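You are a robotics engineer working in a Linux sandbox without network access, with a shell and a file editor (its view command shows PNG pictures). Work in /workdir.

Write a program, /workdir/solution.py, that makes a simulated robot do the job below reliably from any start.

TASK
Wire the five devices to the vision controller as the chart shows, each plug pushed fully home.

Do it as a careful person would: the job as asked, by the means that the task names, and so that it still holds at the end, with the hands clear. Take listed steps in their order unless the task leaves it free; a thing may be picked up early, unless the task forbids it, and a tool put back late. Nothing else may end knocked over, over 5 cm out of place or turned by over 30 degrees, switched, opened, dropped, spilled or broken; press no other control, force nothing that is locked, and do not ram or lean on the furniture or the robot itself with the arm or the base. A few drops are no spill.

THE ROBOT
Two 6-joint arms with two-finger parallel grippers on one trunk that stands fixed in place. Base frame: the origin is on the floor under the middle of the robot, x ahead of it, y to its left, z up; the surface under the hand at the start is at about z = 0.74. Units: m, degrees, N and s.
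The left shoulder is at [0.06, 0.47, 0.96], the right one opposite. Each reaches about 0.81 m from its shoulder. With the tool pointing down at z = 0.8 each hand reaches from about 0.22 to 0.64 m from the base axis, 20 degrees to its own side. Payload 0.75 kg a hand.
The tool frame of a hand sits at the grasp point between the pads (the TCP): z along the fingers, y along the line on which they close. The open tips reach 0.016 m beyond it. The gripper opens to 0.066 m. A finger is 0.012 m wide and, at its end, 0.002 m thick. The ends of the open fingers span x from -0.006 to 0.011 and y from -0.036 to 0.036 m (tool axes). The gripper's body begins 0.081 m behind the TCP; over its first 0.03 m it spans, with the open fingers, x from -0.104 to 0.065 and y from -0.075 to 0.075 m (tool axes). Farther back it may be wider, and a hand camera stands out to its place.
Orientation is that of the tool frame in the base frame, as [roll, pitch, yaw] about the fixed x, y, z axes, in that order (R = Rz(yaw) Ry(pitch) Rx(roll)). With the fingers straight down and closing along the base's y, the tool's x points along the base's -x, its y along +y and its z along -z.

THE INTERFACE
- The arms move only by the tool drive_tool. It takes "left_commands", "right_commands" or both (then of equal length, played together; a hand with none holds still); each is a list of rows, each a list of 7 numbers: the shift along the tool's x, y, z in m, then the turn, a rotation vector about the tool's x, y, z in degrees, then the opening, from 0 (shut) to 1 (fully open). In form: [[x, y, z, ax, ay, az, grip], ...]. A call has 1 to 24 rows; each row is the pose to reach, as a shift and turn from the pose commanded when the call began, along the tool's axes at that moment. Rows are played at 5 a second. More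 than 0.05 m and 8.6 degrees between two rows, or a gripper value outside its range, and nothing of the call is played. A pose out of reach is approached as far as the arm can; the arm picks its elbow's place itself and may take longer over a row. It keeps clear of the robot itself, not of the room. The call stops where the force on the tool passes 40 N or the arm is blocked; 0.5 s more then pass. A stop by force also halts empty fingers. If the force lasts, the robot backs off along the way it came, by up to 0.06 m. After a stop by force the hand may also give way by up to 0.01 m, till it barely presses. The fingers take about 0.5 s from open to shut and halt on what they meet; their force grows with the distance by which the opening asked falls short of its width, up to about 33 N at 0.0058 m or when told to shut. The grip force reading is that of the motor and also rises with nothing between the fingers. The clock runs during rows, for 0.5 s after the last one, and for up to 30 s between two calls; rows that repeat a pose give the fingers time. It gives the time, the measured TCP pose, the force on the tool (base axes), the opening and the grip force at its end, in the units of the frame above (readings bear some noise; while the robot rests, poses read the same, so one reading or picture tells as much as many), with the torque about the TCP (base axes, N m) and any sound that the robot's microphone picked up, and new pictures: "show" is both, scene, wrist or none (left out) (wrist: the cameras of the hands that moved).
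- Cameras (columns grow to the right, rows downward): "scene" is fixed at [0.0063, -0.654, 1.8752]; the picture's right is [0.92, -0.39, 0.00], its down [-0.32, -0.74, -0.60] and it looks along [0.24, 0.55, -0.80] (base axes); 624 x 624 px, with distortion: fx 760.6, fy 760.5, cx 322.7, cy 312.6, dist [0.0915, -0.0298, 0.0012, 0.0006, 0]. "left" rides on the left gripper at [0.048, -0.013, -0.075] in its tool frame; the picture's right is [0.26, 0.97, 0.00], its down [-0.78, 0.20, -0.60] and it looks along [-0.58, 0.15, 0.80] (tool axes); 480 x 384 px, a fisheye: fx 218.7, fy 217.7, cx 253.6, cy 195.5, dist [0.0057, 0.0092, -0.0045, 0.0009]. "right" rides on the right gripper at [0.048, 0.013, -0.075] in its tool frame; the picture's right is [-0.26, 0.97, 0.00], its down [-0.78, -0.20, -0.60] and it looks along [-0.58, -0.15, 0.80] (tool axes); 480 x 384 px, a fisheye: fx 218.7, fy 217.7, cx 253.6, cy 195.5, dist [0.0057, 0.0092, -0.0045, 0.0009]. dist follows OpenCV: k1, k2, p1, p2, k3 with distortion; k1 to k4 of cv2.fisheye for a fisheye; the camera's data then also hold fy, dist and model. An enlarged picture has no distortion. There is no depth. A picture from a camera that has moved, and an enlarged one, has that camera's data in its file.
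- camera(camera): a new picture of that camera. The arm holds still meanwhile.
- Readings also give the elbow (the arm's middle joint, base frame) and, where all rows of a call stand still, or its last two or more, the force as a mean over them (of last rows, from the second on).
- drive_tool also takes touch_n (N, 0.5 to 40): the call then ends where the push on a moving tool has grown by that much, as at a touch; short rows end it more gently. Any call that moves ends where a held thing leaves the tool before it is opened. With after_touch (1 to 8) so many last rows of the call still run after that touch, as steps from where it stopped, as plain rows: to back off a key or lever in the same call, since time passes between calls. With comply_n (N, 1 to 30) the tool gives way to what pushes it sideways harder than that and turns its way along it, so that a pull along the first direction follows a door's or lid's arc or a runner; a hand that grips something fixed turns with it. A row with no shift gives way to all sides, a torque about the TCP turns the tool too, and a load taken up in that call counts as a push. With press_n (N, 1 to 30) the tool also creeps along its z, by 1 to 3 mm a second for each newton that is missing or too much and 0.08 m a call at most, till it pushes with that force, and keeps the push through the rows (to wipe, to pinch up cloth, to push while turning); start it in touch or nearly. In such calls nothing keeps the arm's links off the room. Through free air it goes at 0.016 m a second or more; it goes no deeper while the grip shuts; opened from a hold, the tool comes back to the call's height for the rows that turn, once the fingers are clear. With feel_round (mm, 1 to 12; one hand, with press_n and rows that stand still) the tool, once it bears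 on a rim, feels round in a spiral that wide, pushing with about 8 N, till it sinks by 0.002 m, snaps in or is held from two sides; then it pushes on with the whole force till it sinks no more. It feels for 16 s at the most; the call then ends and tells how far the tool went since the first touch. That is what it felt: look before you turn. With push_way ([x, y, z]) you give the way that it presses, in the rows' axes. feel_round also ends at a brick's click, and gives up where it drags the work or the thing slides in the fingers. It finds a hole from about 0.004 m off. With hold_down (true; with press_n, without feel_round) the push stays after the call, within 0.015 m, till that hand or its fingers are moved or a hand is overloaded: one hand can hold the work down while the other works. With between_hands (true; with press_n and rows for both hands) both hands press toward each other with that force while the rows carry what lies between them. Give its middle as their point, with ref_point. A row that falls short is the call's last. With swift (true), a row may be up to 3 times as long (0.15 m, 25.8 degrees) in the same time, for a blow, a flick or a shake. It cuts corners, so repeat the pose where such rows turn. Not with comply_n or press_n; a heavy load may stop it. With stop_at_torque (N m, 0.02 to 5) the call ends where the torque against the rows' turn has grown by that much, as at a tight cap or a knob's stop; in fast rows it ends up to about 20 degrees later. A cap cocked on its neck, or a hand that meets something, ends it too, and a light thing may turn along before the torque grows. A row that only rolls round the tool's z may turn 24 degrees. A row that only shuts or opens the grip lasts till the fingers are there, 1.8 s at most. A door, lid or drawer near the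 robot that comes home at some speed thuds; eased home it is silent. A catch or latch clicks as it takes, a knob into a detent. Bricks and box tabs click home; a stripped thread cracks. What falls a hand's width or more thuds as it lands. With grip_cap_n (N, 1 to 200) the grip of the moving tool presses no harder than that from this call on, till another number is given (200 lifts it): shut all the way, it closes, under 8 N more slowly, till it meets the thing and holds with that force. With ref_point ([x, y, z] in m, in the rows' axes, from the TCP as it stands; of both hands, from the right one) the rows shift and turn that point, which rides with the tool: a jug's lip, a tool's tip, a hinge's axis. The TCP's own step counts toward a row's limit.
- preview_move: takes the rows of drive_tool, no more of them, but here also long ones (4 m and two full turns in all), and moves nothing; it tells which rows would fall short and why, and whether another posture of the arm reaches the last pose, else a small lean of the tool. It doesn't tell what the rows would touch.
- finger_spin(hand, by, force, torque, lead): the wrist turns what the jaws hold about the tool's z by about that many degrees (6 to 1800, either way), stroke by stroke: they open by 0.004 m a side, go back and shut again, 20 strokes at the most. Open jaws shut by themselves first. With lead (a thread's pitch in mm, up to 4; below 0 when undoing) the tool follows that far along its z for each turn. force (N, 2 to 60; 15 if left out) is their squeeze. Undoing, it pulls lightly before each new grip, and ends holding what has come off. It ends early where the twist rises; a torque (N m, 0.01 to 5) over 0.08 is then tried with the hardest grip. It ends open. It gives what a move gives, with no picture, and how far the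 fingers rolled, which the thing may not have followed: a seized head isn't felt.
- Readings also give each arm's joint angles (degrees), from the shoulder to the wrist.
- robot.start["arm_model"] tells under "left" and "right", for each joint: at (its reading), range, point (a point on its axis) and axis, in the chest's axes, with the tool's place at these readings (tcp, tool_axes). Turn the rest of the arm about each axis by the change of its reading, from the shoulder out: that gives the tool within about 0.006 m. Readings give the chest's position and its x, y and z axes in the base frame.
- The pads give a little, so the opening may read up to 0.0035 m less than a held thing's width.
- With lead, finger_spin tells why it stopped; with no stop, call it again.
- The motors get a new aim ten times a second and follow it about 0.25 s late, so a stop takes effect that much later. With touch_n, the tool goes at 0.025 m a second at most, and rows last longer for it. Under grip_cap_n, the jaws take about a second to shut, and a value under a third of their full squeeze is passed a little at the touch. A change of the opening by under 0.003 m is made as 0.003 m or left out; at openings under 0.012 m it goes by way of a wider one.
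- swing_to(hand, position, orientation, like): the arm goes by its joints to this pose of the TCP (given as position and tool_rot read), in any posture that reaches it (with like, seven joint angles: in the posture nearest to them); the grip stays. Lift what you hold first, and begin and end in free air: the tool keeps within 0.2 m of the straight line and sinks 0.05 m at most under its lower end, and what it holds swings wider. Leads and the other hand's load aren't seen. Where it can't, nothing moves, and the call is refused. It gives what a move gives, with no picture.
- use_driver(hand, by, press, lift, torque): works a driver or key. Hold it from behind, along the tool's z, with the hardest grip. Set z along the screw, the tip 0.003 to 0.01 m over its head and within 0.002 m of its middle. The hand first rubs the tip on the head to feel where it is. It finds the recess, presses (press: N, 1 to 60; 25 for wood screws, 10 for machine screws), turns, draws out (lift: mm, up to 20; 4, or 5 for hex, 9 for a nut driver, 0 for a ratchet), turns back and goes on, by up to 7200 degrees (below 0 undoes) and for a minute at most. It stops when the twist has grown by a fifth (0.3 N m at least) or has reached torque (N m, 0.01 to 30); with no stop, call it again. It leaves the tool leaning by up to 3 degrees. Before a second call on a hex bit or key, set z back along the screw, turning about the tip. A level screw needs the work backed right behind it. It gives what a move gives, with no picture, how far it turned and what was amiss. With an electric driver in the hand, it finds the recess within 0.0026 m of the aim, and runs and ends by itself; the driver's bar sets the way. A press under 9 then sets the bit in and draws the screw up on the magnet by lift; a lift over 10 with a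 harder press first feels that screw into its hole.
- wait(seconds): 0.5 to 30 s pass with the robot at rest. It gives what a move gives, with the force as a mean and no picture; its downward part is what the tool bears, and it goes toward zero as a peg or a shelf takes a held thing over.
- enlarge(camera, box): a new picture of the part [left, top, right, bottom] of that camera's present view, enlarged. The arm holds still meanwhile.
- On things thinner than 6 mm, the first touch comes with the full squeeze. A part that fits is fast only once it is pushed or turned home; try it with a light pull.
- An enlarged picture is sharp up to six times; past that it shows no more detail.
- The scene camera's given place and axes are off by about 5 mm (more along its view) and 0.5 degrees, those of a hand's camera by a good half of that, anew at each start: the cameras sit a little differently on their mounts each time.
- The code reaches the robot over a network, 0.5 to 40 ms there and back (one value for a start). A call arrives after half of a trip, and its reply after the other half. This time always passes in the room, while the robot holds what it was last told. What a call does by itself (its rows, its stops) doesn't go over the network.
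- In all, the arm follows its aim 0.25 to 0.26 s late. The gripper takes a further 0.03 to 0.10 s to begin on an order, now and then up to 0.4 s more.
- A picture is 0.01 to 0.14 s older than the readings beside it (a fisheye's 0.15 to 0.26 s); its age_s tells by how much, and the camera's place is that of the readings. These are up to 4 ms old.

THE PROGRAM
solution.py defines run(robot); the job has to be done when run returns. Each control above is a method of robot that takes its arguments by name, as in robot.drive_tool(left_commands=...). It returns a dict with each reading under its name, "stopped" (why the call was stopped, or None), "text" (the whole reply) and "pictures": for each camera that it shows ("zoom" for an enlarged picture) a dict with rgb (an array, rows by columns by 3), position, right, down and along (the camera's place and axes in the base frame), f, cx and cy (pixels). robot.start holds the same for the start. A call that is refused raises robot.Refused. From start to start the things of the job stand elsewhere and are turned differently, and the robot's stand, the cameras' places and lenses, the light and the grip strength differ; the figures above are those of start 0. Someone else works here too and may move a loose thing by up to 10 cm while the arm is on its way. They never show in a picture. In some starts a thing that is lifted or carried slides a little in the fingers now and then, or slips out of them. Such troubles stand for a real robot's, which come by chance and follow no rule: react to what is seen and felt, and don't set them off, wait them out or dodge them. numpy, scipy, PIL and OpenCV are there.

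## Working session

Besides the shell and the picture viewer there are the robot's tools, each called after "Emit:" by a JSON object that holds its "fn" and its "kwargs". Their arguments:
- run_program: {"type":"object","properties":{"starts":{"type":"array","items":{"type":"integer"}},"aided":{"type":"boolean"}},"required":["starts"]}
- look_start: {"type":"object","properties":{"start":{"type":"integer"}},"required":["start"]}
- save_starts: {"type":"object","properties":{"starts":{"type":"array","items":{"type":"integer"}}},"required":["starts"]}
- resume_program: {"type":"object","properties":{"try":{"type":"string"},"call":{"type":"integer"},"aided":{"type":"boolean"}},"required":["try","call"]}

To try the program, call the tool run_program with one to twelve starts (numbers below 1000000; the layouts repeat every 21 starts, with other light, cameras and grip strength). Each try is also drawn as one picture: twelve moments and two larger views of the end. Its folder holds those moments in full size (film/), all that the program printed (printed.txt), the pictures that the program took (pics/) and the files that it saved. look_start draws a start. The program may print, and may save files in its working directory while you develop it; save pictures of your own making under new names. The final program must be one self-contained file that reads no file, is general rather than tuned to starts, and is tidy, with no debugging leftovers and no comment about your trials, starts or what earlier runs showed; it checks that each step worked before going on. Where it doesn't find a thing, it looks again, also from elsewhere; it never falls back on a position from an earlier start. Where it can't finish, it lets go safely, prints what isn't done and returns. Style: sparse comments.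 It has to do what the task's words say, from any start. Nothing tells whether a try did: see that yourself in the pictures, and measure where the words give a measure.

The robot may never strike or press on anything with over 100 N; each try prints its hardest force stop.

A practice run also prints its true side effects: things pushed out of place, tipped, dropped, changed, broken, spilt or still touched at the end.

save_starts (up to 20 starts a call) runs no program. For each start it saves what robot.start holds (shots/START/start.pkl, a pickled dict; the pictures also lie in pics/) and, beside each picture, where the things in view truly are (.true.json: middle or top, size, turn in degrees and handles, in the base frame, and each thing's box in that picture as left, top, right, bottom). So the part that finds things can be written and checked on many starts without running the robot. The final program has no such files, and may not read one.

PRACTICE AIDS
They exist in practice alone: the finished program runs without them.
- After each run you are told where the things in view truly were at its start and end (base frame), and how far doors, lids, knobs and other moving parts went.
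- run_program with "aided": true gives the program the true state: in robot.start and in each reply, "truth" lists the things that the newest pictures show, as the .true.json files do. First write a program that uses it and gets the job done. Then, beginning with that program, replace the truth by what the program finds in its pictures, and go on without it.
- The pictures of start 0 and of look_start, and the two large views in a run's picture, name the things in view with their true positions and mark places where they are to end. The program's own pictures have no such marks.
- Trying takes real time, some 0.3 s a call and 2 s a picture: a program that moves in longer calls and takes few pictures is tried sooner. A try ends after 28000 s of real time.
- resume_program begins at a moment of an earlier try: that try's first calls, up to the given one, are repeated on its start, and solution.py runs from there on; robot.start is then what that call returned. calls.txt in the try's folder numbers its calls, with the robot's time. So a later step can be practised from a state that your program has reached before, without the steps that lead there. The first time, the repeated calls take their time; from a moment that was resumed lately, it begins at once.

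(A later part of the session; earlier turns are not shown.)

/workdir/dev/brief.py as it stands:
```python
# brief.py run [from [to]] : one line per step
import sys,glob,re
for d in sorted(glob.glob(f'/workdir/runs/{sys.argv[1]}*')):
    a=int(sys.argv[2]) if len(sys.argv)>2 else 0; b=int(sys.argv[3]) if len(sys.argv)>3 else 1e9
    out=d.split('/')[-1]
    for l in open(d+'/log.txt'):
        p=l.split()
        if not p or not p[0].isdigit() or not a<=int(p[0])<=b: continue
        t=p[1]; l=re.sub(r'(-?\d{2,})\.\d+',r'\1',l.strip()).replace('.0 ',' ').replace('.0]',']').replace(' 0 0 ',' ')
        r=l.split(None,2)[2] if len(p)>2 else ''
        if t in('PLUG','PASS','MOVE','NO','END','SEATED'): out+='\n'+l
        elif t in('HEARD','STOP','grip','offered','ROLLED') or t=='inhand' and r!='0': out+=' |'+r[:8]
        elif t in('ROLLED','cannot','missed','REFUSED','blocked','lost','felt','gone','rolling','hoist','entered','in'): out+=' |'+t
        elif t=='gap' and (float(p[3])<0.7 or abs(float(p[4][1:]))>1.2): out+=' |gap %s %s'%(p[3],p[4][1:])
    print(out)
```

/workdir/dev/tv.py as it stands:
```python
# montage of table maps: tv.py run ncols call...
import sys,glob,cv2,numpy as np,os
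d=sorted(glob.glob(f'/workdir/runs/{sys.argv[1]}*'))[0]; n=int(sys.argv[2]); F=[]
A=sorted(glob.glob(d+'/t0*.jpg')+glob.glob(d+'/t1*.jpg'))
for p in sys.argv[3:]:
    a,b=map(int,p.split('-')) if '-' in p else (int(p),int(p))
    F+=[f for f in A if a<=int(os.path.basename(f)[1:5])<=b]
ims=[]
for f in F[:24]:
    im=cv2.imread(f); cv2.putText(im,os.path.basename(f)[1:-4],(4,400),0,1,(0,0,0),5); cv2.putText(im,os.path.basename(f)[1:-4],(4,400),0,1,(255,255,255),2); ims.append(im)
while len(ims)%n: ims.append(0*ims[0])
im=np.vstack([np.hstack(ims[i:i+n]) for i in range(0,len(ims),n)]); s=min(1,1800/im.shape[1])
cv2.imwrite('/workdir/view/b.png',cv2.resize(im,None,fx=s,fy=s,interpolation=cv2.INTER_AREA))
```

```bash
cd /workdir; sed -n '1,$p' runs/030_start27/log.txt | awk '$1>=350 && $1<=615' | cut -c1-170 | grep -v hindrance | head -90; python3 dev/tv.py 030_start27 2 310 356 471 495 605 767
```

```text
351 gap 11 0.713 [-0.2 -0.1 0.3 1.0 4.1 1.7]
351 CHECKPOINT yellow
352 HEARD pop
356 ends yellow 0.87 0.83 (True, '[205.4 97.6 -100.0]', 60) (True, '[248.4 104.6 -100.0]', 60)
356 errands (-0.022, 0.1) (0.188, 0.8) 18.7p 2.0p 2.6p 6.5p 12.4p
356 PLUG yellow left 0.188 [248.4 104.6 -100.0] (0.016, 0) [25.0 -10.0 0.0 0.0]
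358 lying [1.0] 0.995 [250.5 102.7 744.1 -0.2 0.0 -97.2]
360 lying [0.98] 0.975 [249.1 103.1 743.6 -1.1 -0.2 -97.2]
361 down [-0.7 0.9 0.0] [2.9 -0.3 7.0]
362 grip 11.7
362 inhand 0
366 face 4 [0.9 0.0 0.7]
366 held 0.986 [0.2 -0.1 0.1 -0.0 -0.2 -0.6]
367 near [-15.4 1.2 0.6 0.3 0.3 -0.1] F [-4.2 4.4 1.7] w 11.7
368 face 4 [0.2 -0.5 0.3]
368 held 0.984 [-0.2 -0.0 0.1 0.0 0.0 -0.0]
369 at [-5.9 -1.1 -0.5 0.1 -0.1 -0.2] F [-5.5 3.8 1.5] w 11.7
370 face 4 [0.5 -0.6 0.6]
370 held 0.99 [-0.3 -0.1 0.1 0.0 0.3 0.0]
371 at [-3.0 0.1 -0.0 -0.0 -0.0 0.2] F [-4.3 3.8 0.8] w 11.7
372 touch [1.0 0.2 0.4 -0.2 -0.2 0.1] F [-4.8 4.7 0.6] w 11.7
373 touch [3.9 -0.2 0.7 -0.0 -0.0 -0.1] F [-7.4 3.5 2.9] w 11.7
374 push 6 [8.4 0.1 0.5 0.0 0.1 -0.2] [-11.4 4.8 0.5]
375 push 10 [10.8 0.2 0.4 0.1 0.4 -0.1] [-20.7 7.1 4.0]
376 HEARD snap
376 push 13 [15.0 0.5 0.3 0.0 0.3 -0.1] [-20.6 5.6 0.9]
377 relax [14.9 0.3 0.2] [-8.8 1.5 0.6]
380 gap 6 0.998 [0.0 -0.0 0.3 -0.2 -0.4 -1.6]
385 high 6 0.964 [-0.2 -0.1 -0.0 1.2 0.8 -0.9]
387 high 6 0.856 [-2.4 0.5 -0.0 -0.4 -0.5 -7.8]
389 high 9 0.861 [-2.3 0.4 -0.0 0.2 0.3 -7.2]
391 high 6 0.861 [-2.2 0.5 -0.1 0.1 -1.3 -7.9]
393 high 14 0 [0.0 0.0 -0.0 0.0 0.0 0.0]
395 high 16 0 [0.0 0.0 0.0 -0.0 0.0 0.0]
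397 high 13 0 [0.0 0.0 0.0 -0.0 0.0 0.0]
399 high 24 0.831 [-1.6 0.4 0.0 -0.3 0.1 -5.9]
401 high 29 0.852 [-1.6 0.4 0.1 0.1 0.7 -5.8]
403 high 23 0.832 [-1.4 0.4 -0.1 0.9 -0.4 -5.7]
408 high 28 0.859 [-0.2 -0.2 0.1 0.0 -1.0 2.1]
410 high 7 0.996 [0.2 0.0 0.1 -0.1 -0.4 -1.4]
412 high 6 0.873 [0.0 -0.3 0.0 0.0 -0.4 3.6]
417 gap 5 0.863 [-2.5 0.5 -0.0 -0.5 -0.9 -7.9]
421 push 6 [5.9 0.5 -5.0 -0.2 0.7 -0.5] [-2.4 4.4 -4.2]
422 relax [5.9 0.3 -4.8] [-8.2 -1.6 0.0]
423 HEARD pop
425 gap 8 0.186 [-1.7 -0.9 0.0 2.0 0.2 5.7]
427 gap 8 0.209 [-1.9 -0.5 -0.2 0.7 2.4 2.5]
429 gap 8 0.3 [-2.6 -0.7 -0.1 0.5 6.9 0.4]
431 gap 11 0.126 [2.5 0.1 0.1 -0.0 1.3 -2.6]
433 gap 11 0.119 [2.3 -0.2 0.1 1.6 1.0 -3.0]
435 gap 11 0.139 [0.9 -0.2 0.1 0.4 1.6 -6.4]
437 gap 10 0.138 [-0.8 0.1 0.1 2.3 1.5 -5.4]
439 gap 22 0.912 [-1.8 0.4 0.1 0.1 -0.2 -6.2]
443 push 6 [8.0 1.3 -0.4 -0.0 0.1 -0.2] [-1.2 7.8 -2.8]
444 push 10 [8.8 1.3 -0.2 0.0 0.0 0.2] [-6.1 8.0 -6.4]
445 push 13 [8.9 1.4 -0.1 0.0 0.0 0.2] [-16.1 -2.1 -1.6]
446 relax [8.8 1.1 -0.1] [-3.5 3.5 -1.3]
449 gap 24 0.964 [-0.5 -0.2 0.1 2.0 0.4 1.9]
451 high 6 0.864 [-0.4 -0.1 -0.0 1.2 0.6 -1.1]
453 high 26 0.959 [-0.4 -0.4 0.0 1.4 0.5 1.8]
458 high 28 0.886 [-0.2 -0.1 0.1 0.0 -1.1 2.0]
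460 high 7 0.995 [0.2 0.0 0.1 -0.1 -0.3 -1.4]
462 high 6 0.873 [0.1 -0.3 0.0 0.0 -0.5 3.5]
462 CHECKPOINT white
471 ends white (False, '[342.4 -34.4 165.4]', 30)
471 option left -0.195 20.6 30 0 0.065
471 option right -0.195 19.6 30 0 0.065
471 option left -0.195 20.7 30 0 0.025
471 option right -0.195 19.7 30 0 0.025
471 option left -0.195 21.4 30 0 0.065
471 option right -0.195 20 30 0 0.065
471 errands (-0.195, 0.0)
471 NO PLAN
471 CHECKPOINT white
483 ends white (False, '[340.2 -33.3 163.1]', 34)
483 option left -0.195 18.8 30 0 0.065
483 option right -0.195 17.8 30 0 0.065
483 option left -0.195 19.6 30 0 0.065
483 option right -0.195 18.3 30 0 0.065
483 option left -0.195 21 30 0 0.075
483 option right -0.195 19.6 30 0 0.075
483 errands (-0.195, 0.0)
483 NO PLAN
483 CHECKPOINT white
495 ends white 0.52 (True, '[481.0 -209.7 -50.0]', 30)
495 errands (-0.195, 4.4) 4.5p 5.1p 9.0p
495 PLUG white right -0.195 [481.0 -209.7 -50.0] (0.016, 0) [25.0 0.0 -0.0 0.0]
500 lying [0.06, 0.12] 0.148 [485.1 -209.9 751.6 89.3 1.5 -49.2]
500 gone
500 CHECKPOINT white
```

View /workdir/view/b.png

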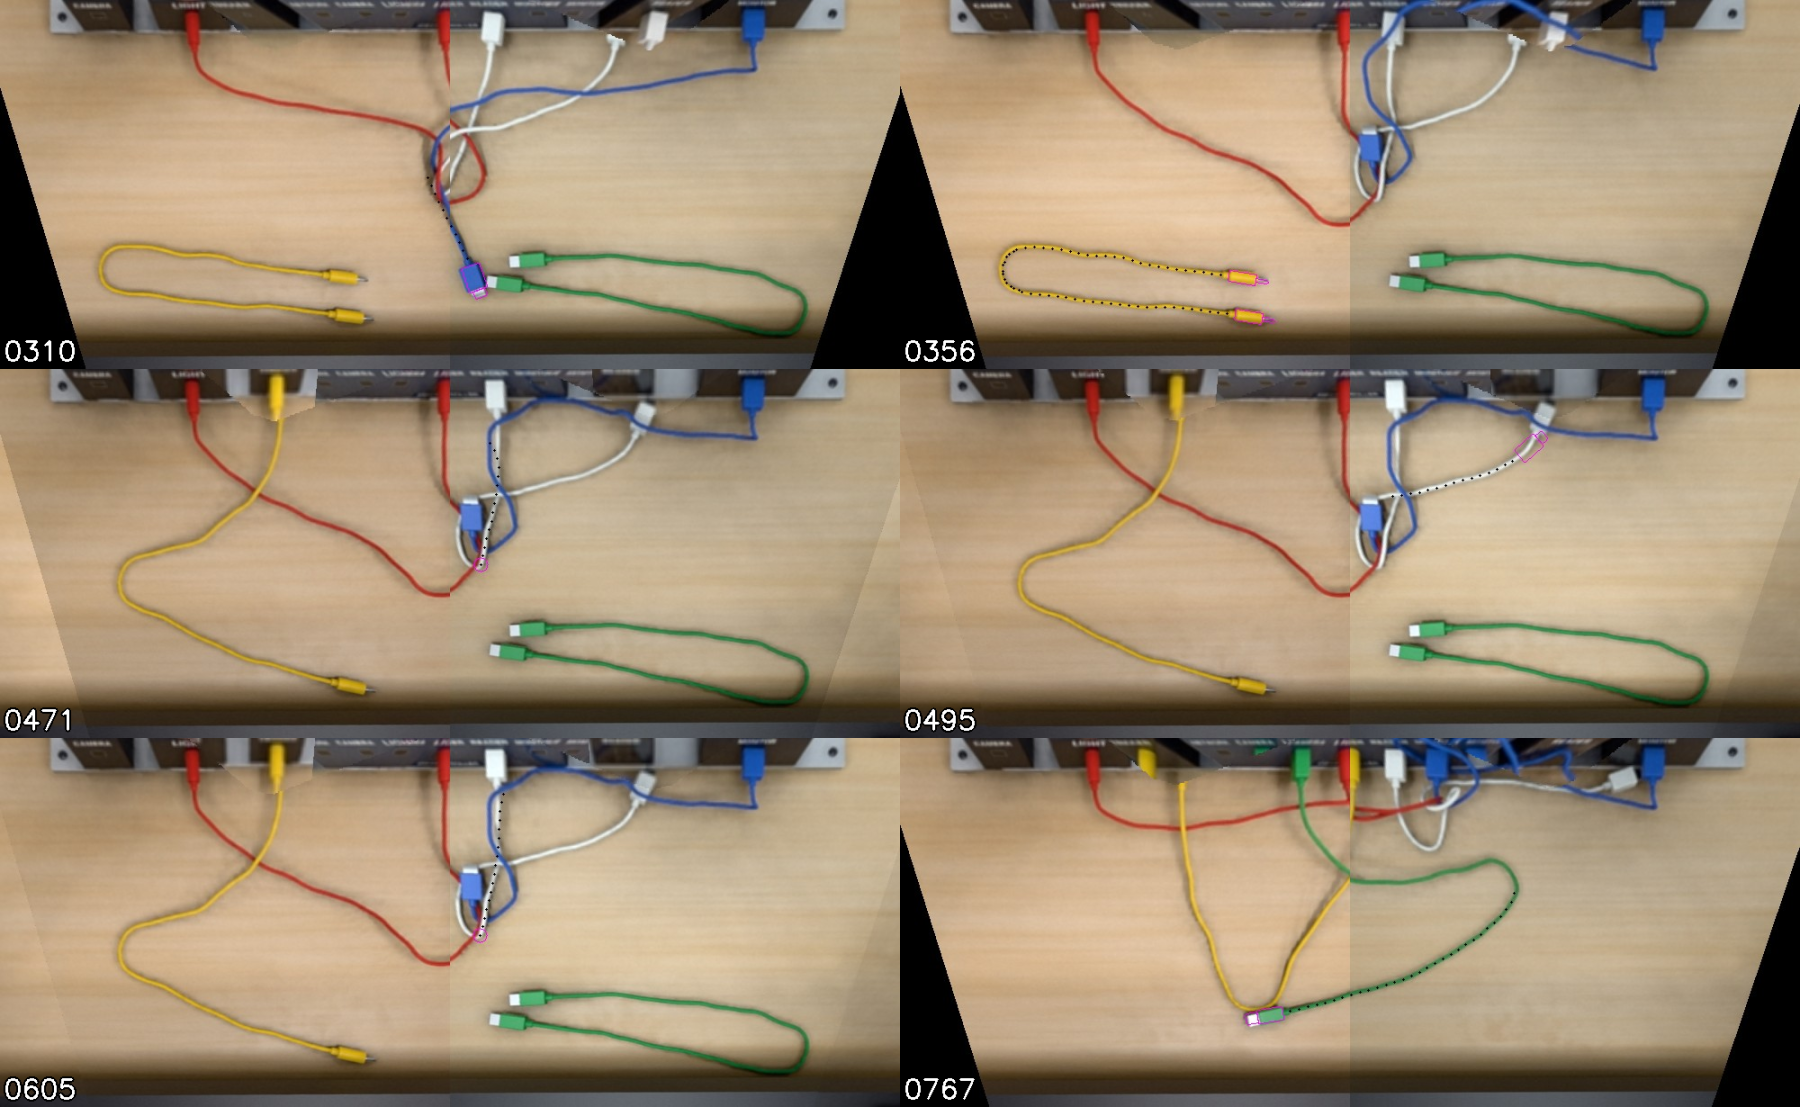

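```bash
cd /workdir; python3 dev/brief.py 030_start27 0 352 | cut -c1-200; python3 dev/tv.py 030_start27 2 43-277
```

```text
030_start27
43 MOVE white left -0.195 [445 46 -70] (0.016, 0) [20 0] to [330 -75 -79] |16
59 PLUG white right -0.195 [327 -75 -90] (0.016, 0) [25 0 -0 0] |16 |snap
92 MOVE white right -0.066 [510 -196 -70] (0.037, 0.0) [20 10] to [420 -225 -78] |3 |pop |gap 0.166 -1.7 |gap 0.2 -1.9 |gap 0.186 -2.2 |gap 0.281 -2.2
125 PLUG white right -0.066 [501 -211 -30] (0.016, 0) [30 0 -0 0] |16 |snap |felt
155 MOVE white right -0.195 [395 -173 -70] (0.003, 0) [20 0] to [405 -210 -69] |17
171 PLUG white right -0.195 [404 -209 -80] (0.016, 0) [25 0 -0 0] |16 |snap |felt
199 MOVE red right 0.28 [352 -71 70] (0.016, 0) [20 0] to [375 75 74] |11
215 PLUG red right 0.022 [447 -34 60] (0.021, 0) [30 0 15 0] |11 |snap
248 PLUG red left 0.28 [336 48 70] (0.016, 0) [20 0] |11 |snap
277 PLUG blue right -0.33 [214 80 -170] (0.016, 0) [20 -10 -0 0] |20 |snap
310 PLUG blue right -0.11 [237 -32 -160] (0.021, 0) [25 0 -0 0] |20 |felt |missed |snap |felt |pop
```

View /workdir/view/b.png

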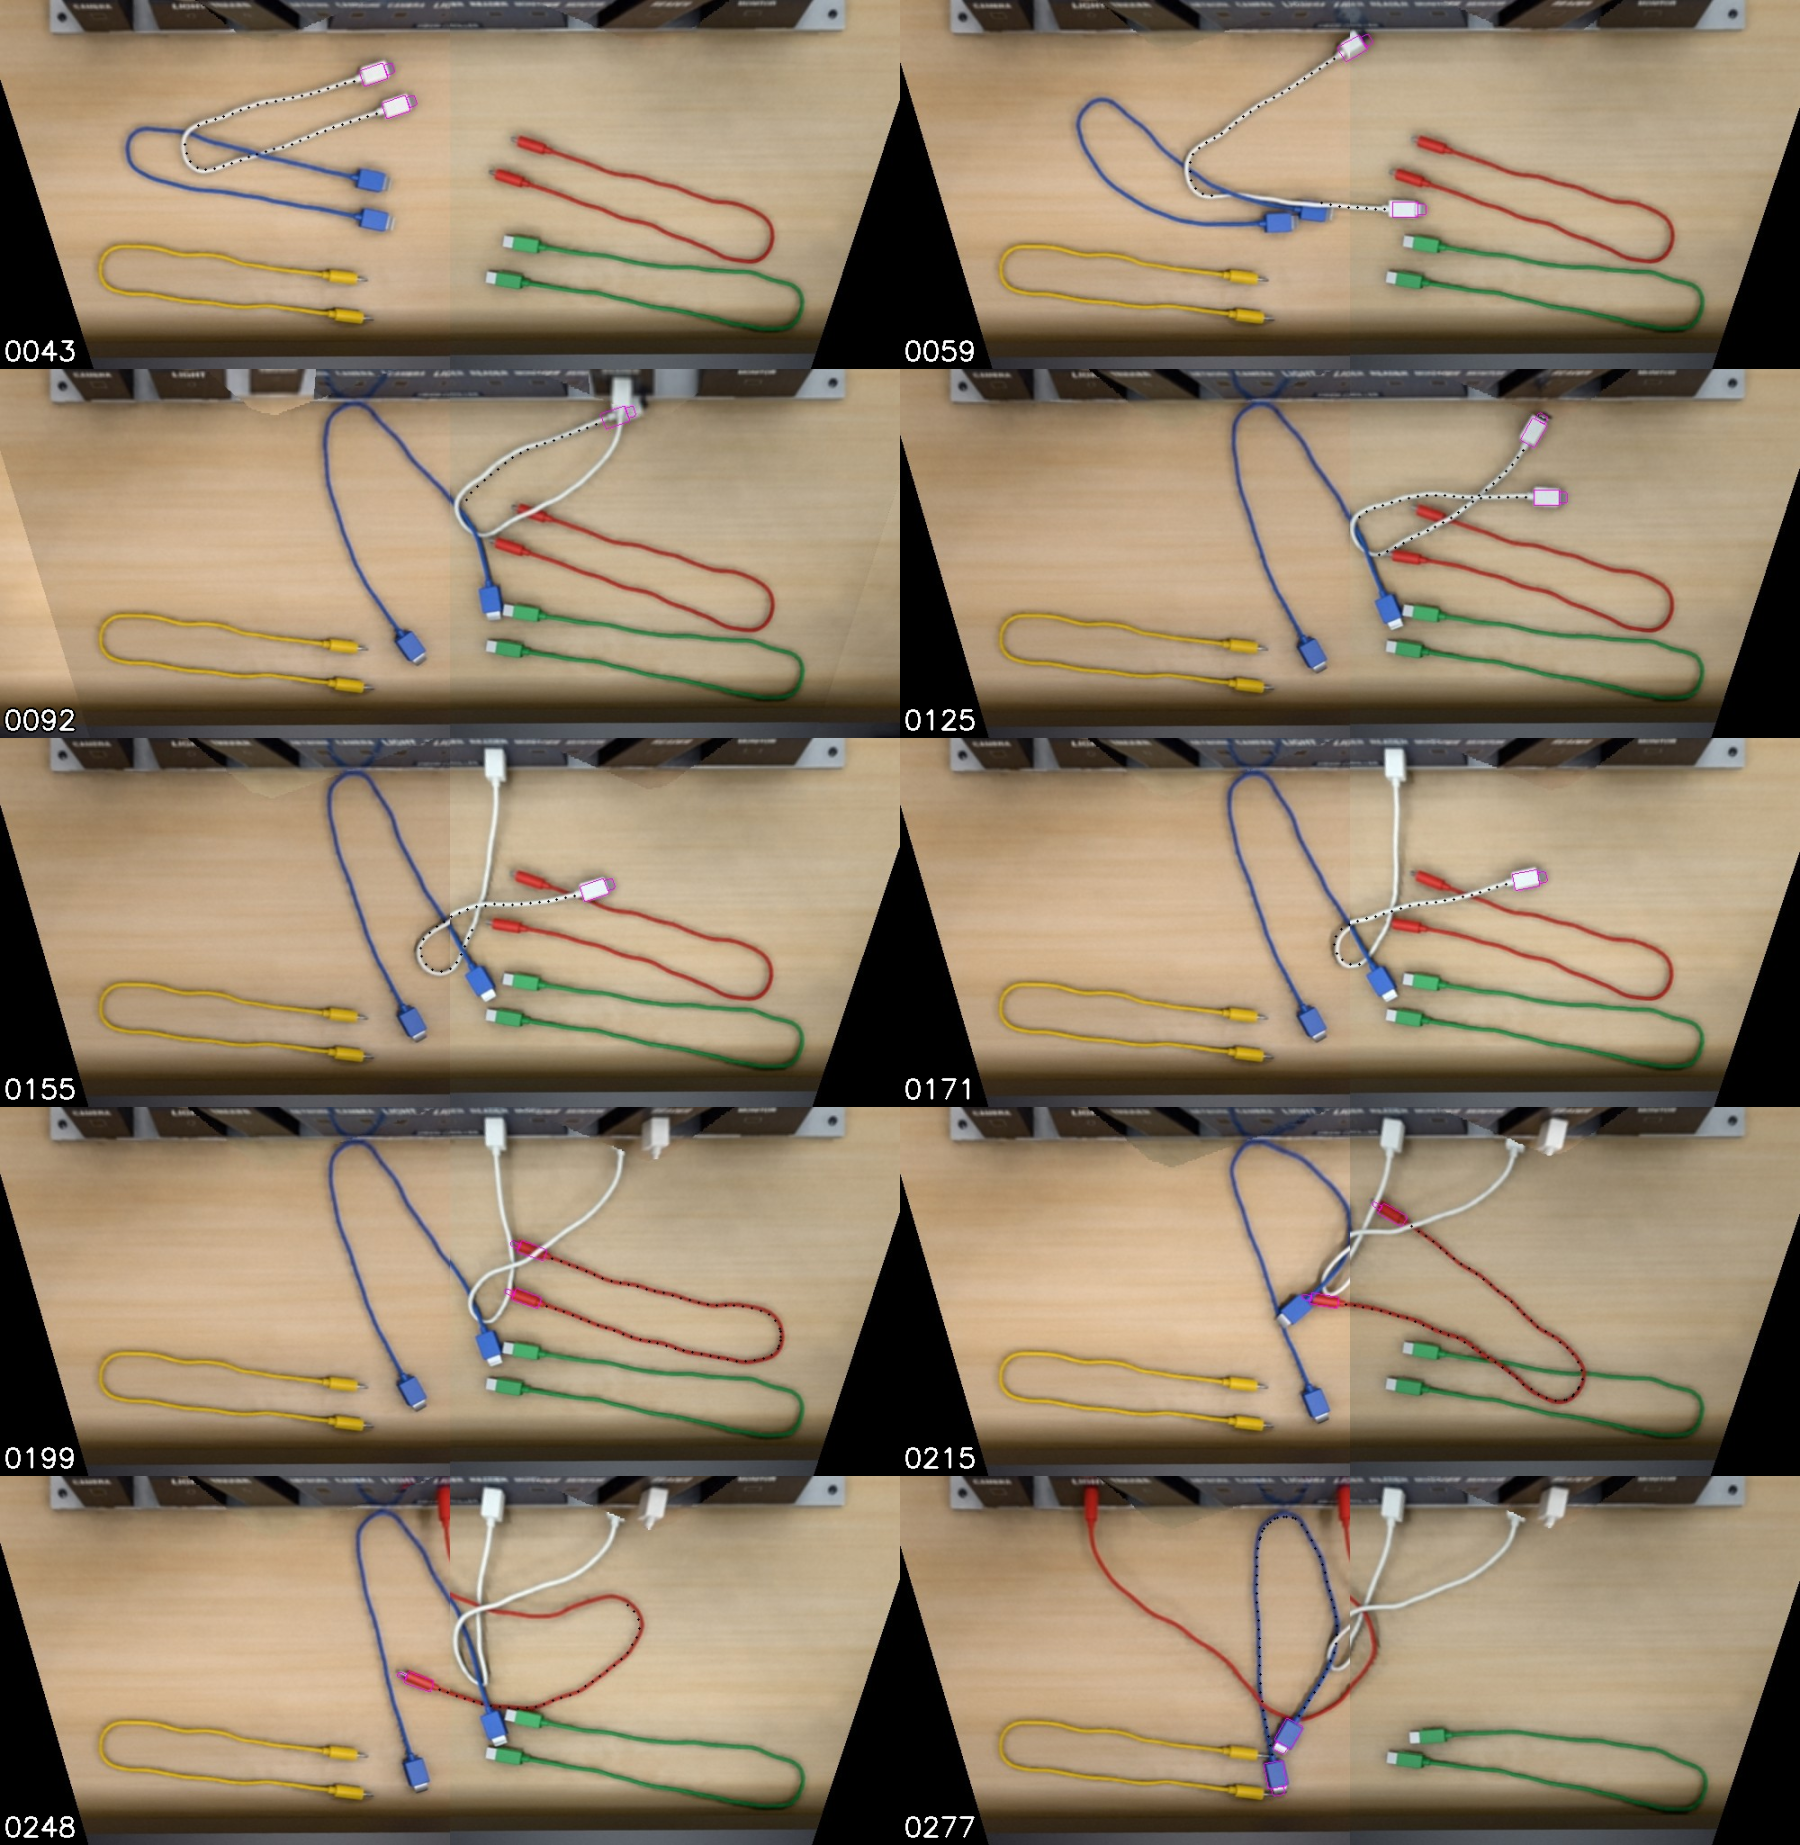

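```bash
cd /workdir; for d in runs/0{18,21,27,28,30}_start*; do s=${d##*start}; l=$(grep SEATED $d/log.txt 2>/dev/null | cut -d' ' -f1,3); echo "$((s%21)) ${d##*/} $l"; done | sort -n | awk '{a[$1]=a[$1]" | "$2" "$3" "$4} END{for(i=0;i<21;i++) print i, a[i]}'
```

```text
0  | 018_start0 814 9 | 021_start0 499 10 | 028_start21   | 030_start21 658 10
1  | 018_start1 534 10 | 027_start22 562 10
2  | 021_start2 734 10 | 028_start23   | 030_start23 639 10
3  | 018_start3 632 10 | 027_start24 681 10
4  | 021_start4 460 10 | 028_start25   | 030_start25 541 10
5  | 018_start5 486 10 | 027_start26   | 028_start26 509 10
6  | 018_start6 609 10 | 028_start27   | 030_start27 891 10
7  | 018_start7 1005 9 | 021_start7 670 8 | 027_start28 561 10
8  | 018_start8 946 8 | 021_start8 806 10 | 027_start29 584 10
9  | 018_start9 811 10 | 028_start30   | 030_start30 638 10
10  | 018_start10 659 10 | 027_start31 557 10
11  | 018_start11 999 9 | 021_start11 963 8 | 027_start32 623 10
12  | 018_start12 535 10 | 028_start33   | 030_start33 663 10
13  | 018_start13 475 10 | 027_start34   | 028_start34   | 030_start34 599 10
14  | 021_start14 544 10 | 028_start35   | 030_start35 618 10
15  | 021_start15 730 10 | 028_start36   | 030_start36 732 10
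16  | 021_start16 932 9 | 027_start37 966 10
17  | 021_start17 802 9 | 027_start38 881 8 | 028_start59   | 030_start59 1650 9
18  | 021_start18 779 9 | 027_start39 663 10
19  | 021_start19 612 10 | 027_start40   | 028_start40  
20 
```

```bash
cd /workdir; cat > dev/lay.py <<'E'
import glob,cv2,numpy as np,os
ims=[]
for l in range(21):
    F=[f for d in sorted(glob.glob('/workdir/runs/0*_start*')) if d.split('start')[-1].isdigit() and int(d.split('start')[-1])%21==l for f in sorted(glob.glob(d+'/t00*.jpg'))[:1] if int(os.path.basename(f)[1:5])<60]
    if not F: continue
    im=cv2.imread(F[-1]); cv2.putText(im,str(l),(4,400),0,1.5,(0,0,0),7); cv2.putText(im,str(l),(4,400),0,1.5,(255,255,255),3); ims.append(im[:,80:-80] if 0 else im)
for k,name in ((0,'a'),(1,'b')):
    S=ims[10*k:10*k+10]
    while len(S)%2: S.append(0*S[0])
    im=np.vstack([np.hstack(S[i:i+2]) for i in range(0,len(S),2)]); cv2.imwrite('/workdir/view/%s.png'%name,cv2.resize(im,None,fx=.9,fy=.9,interpolation=cv2.INTER_AREA))
E
python3 dev/lay.py
```

```text
(no output)
```

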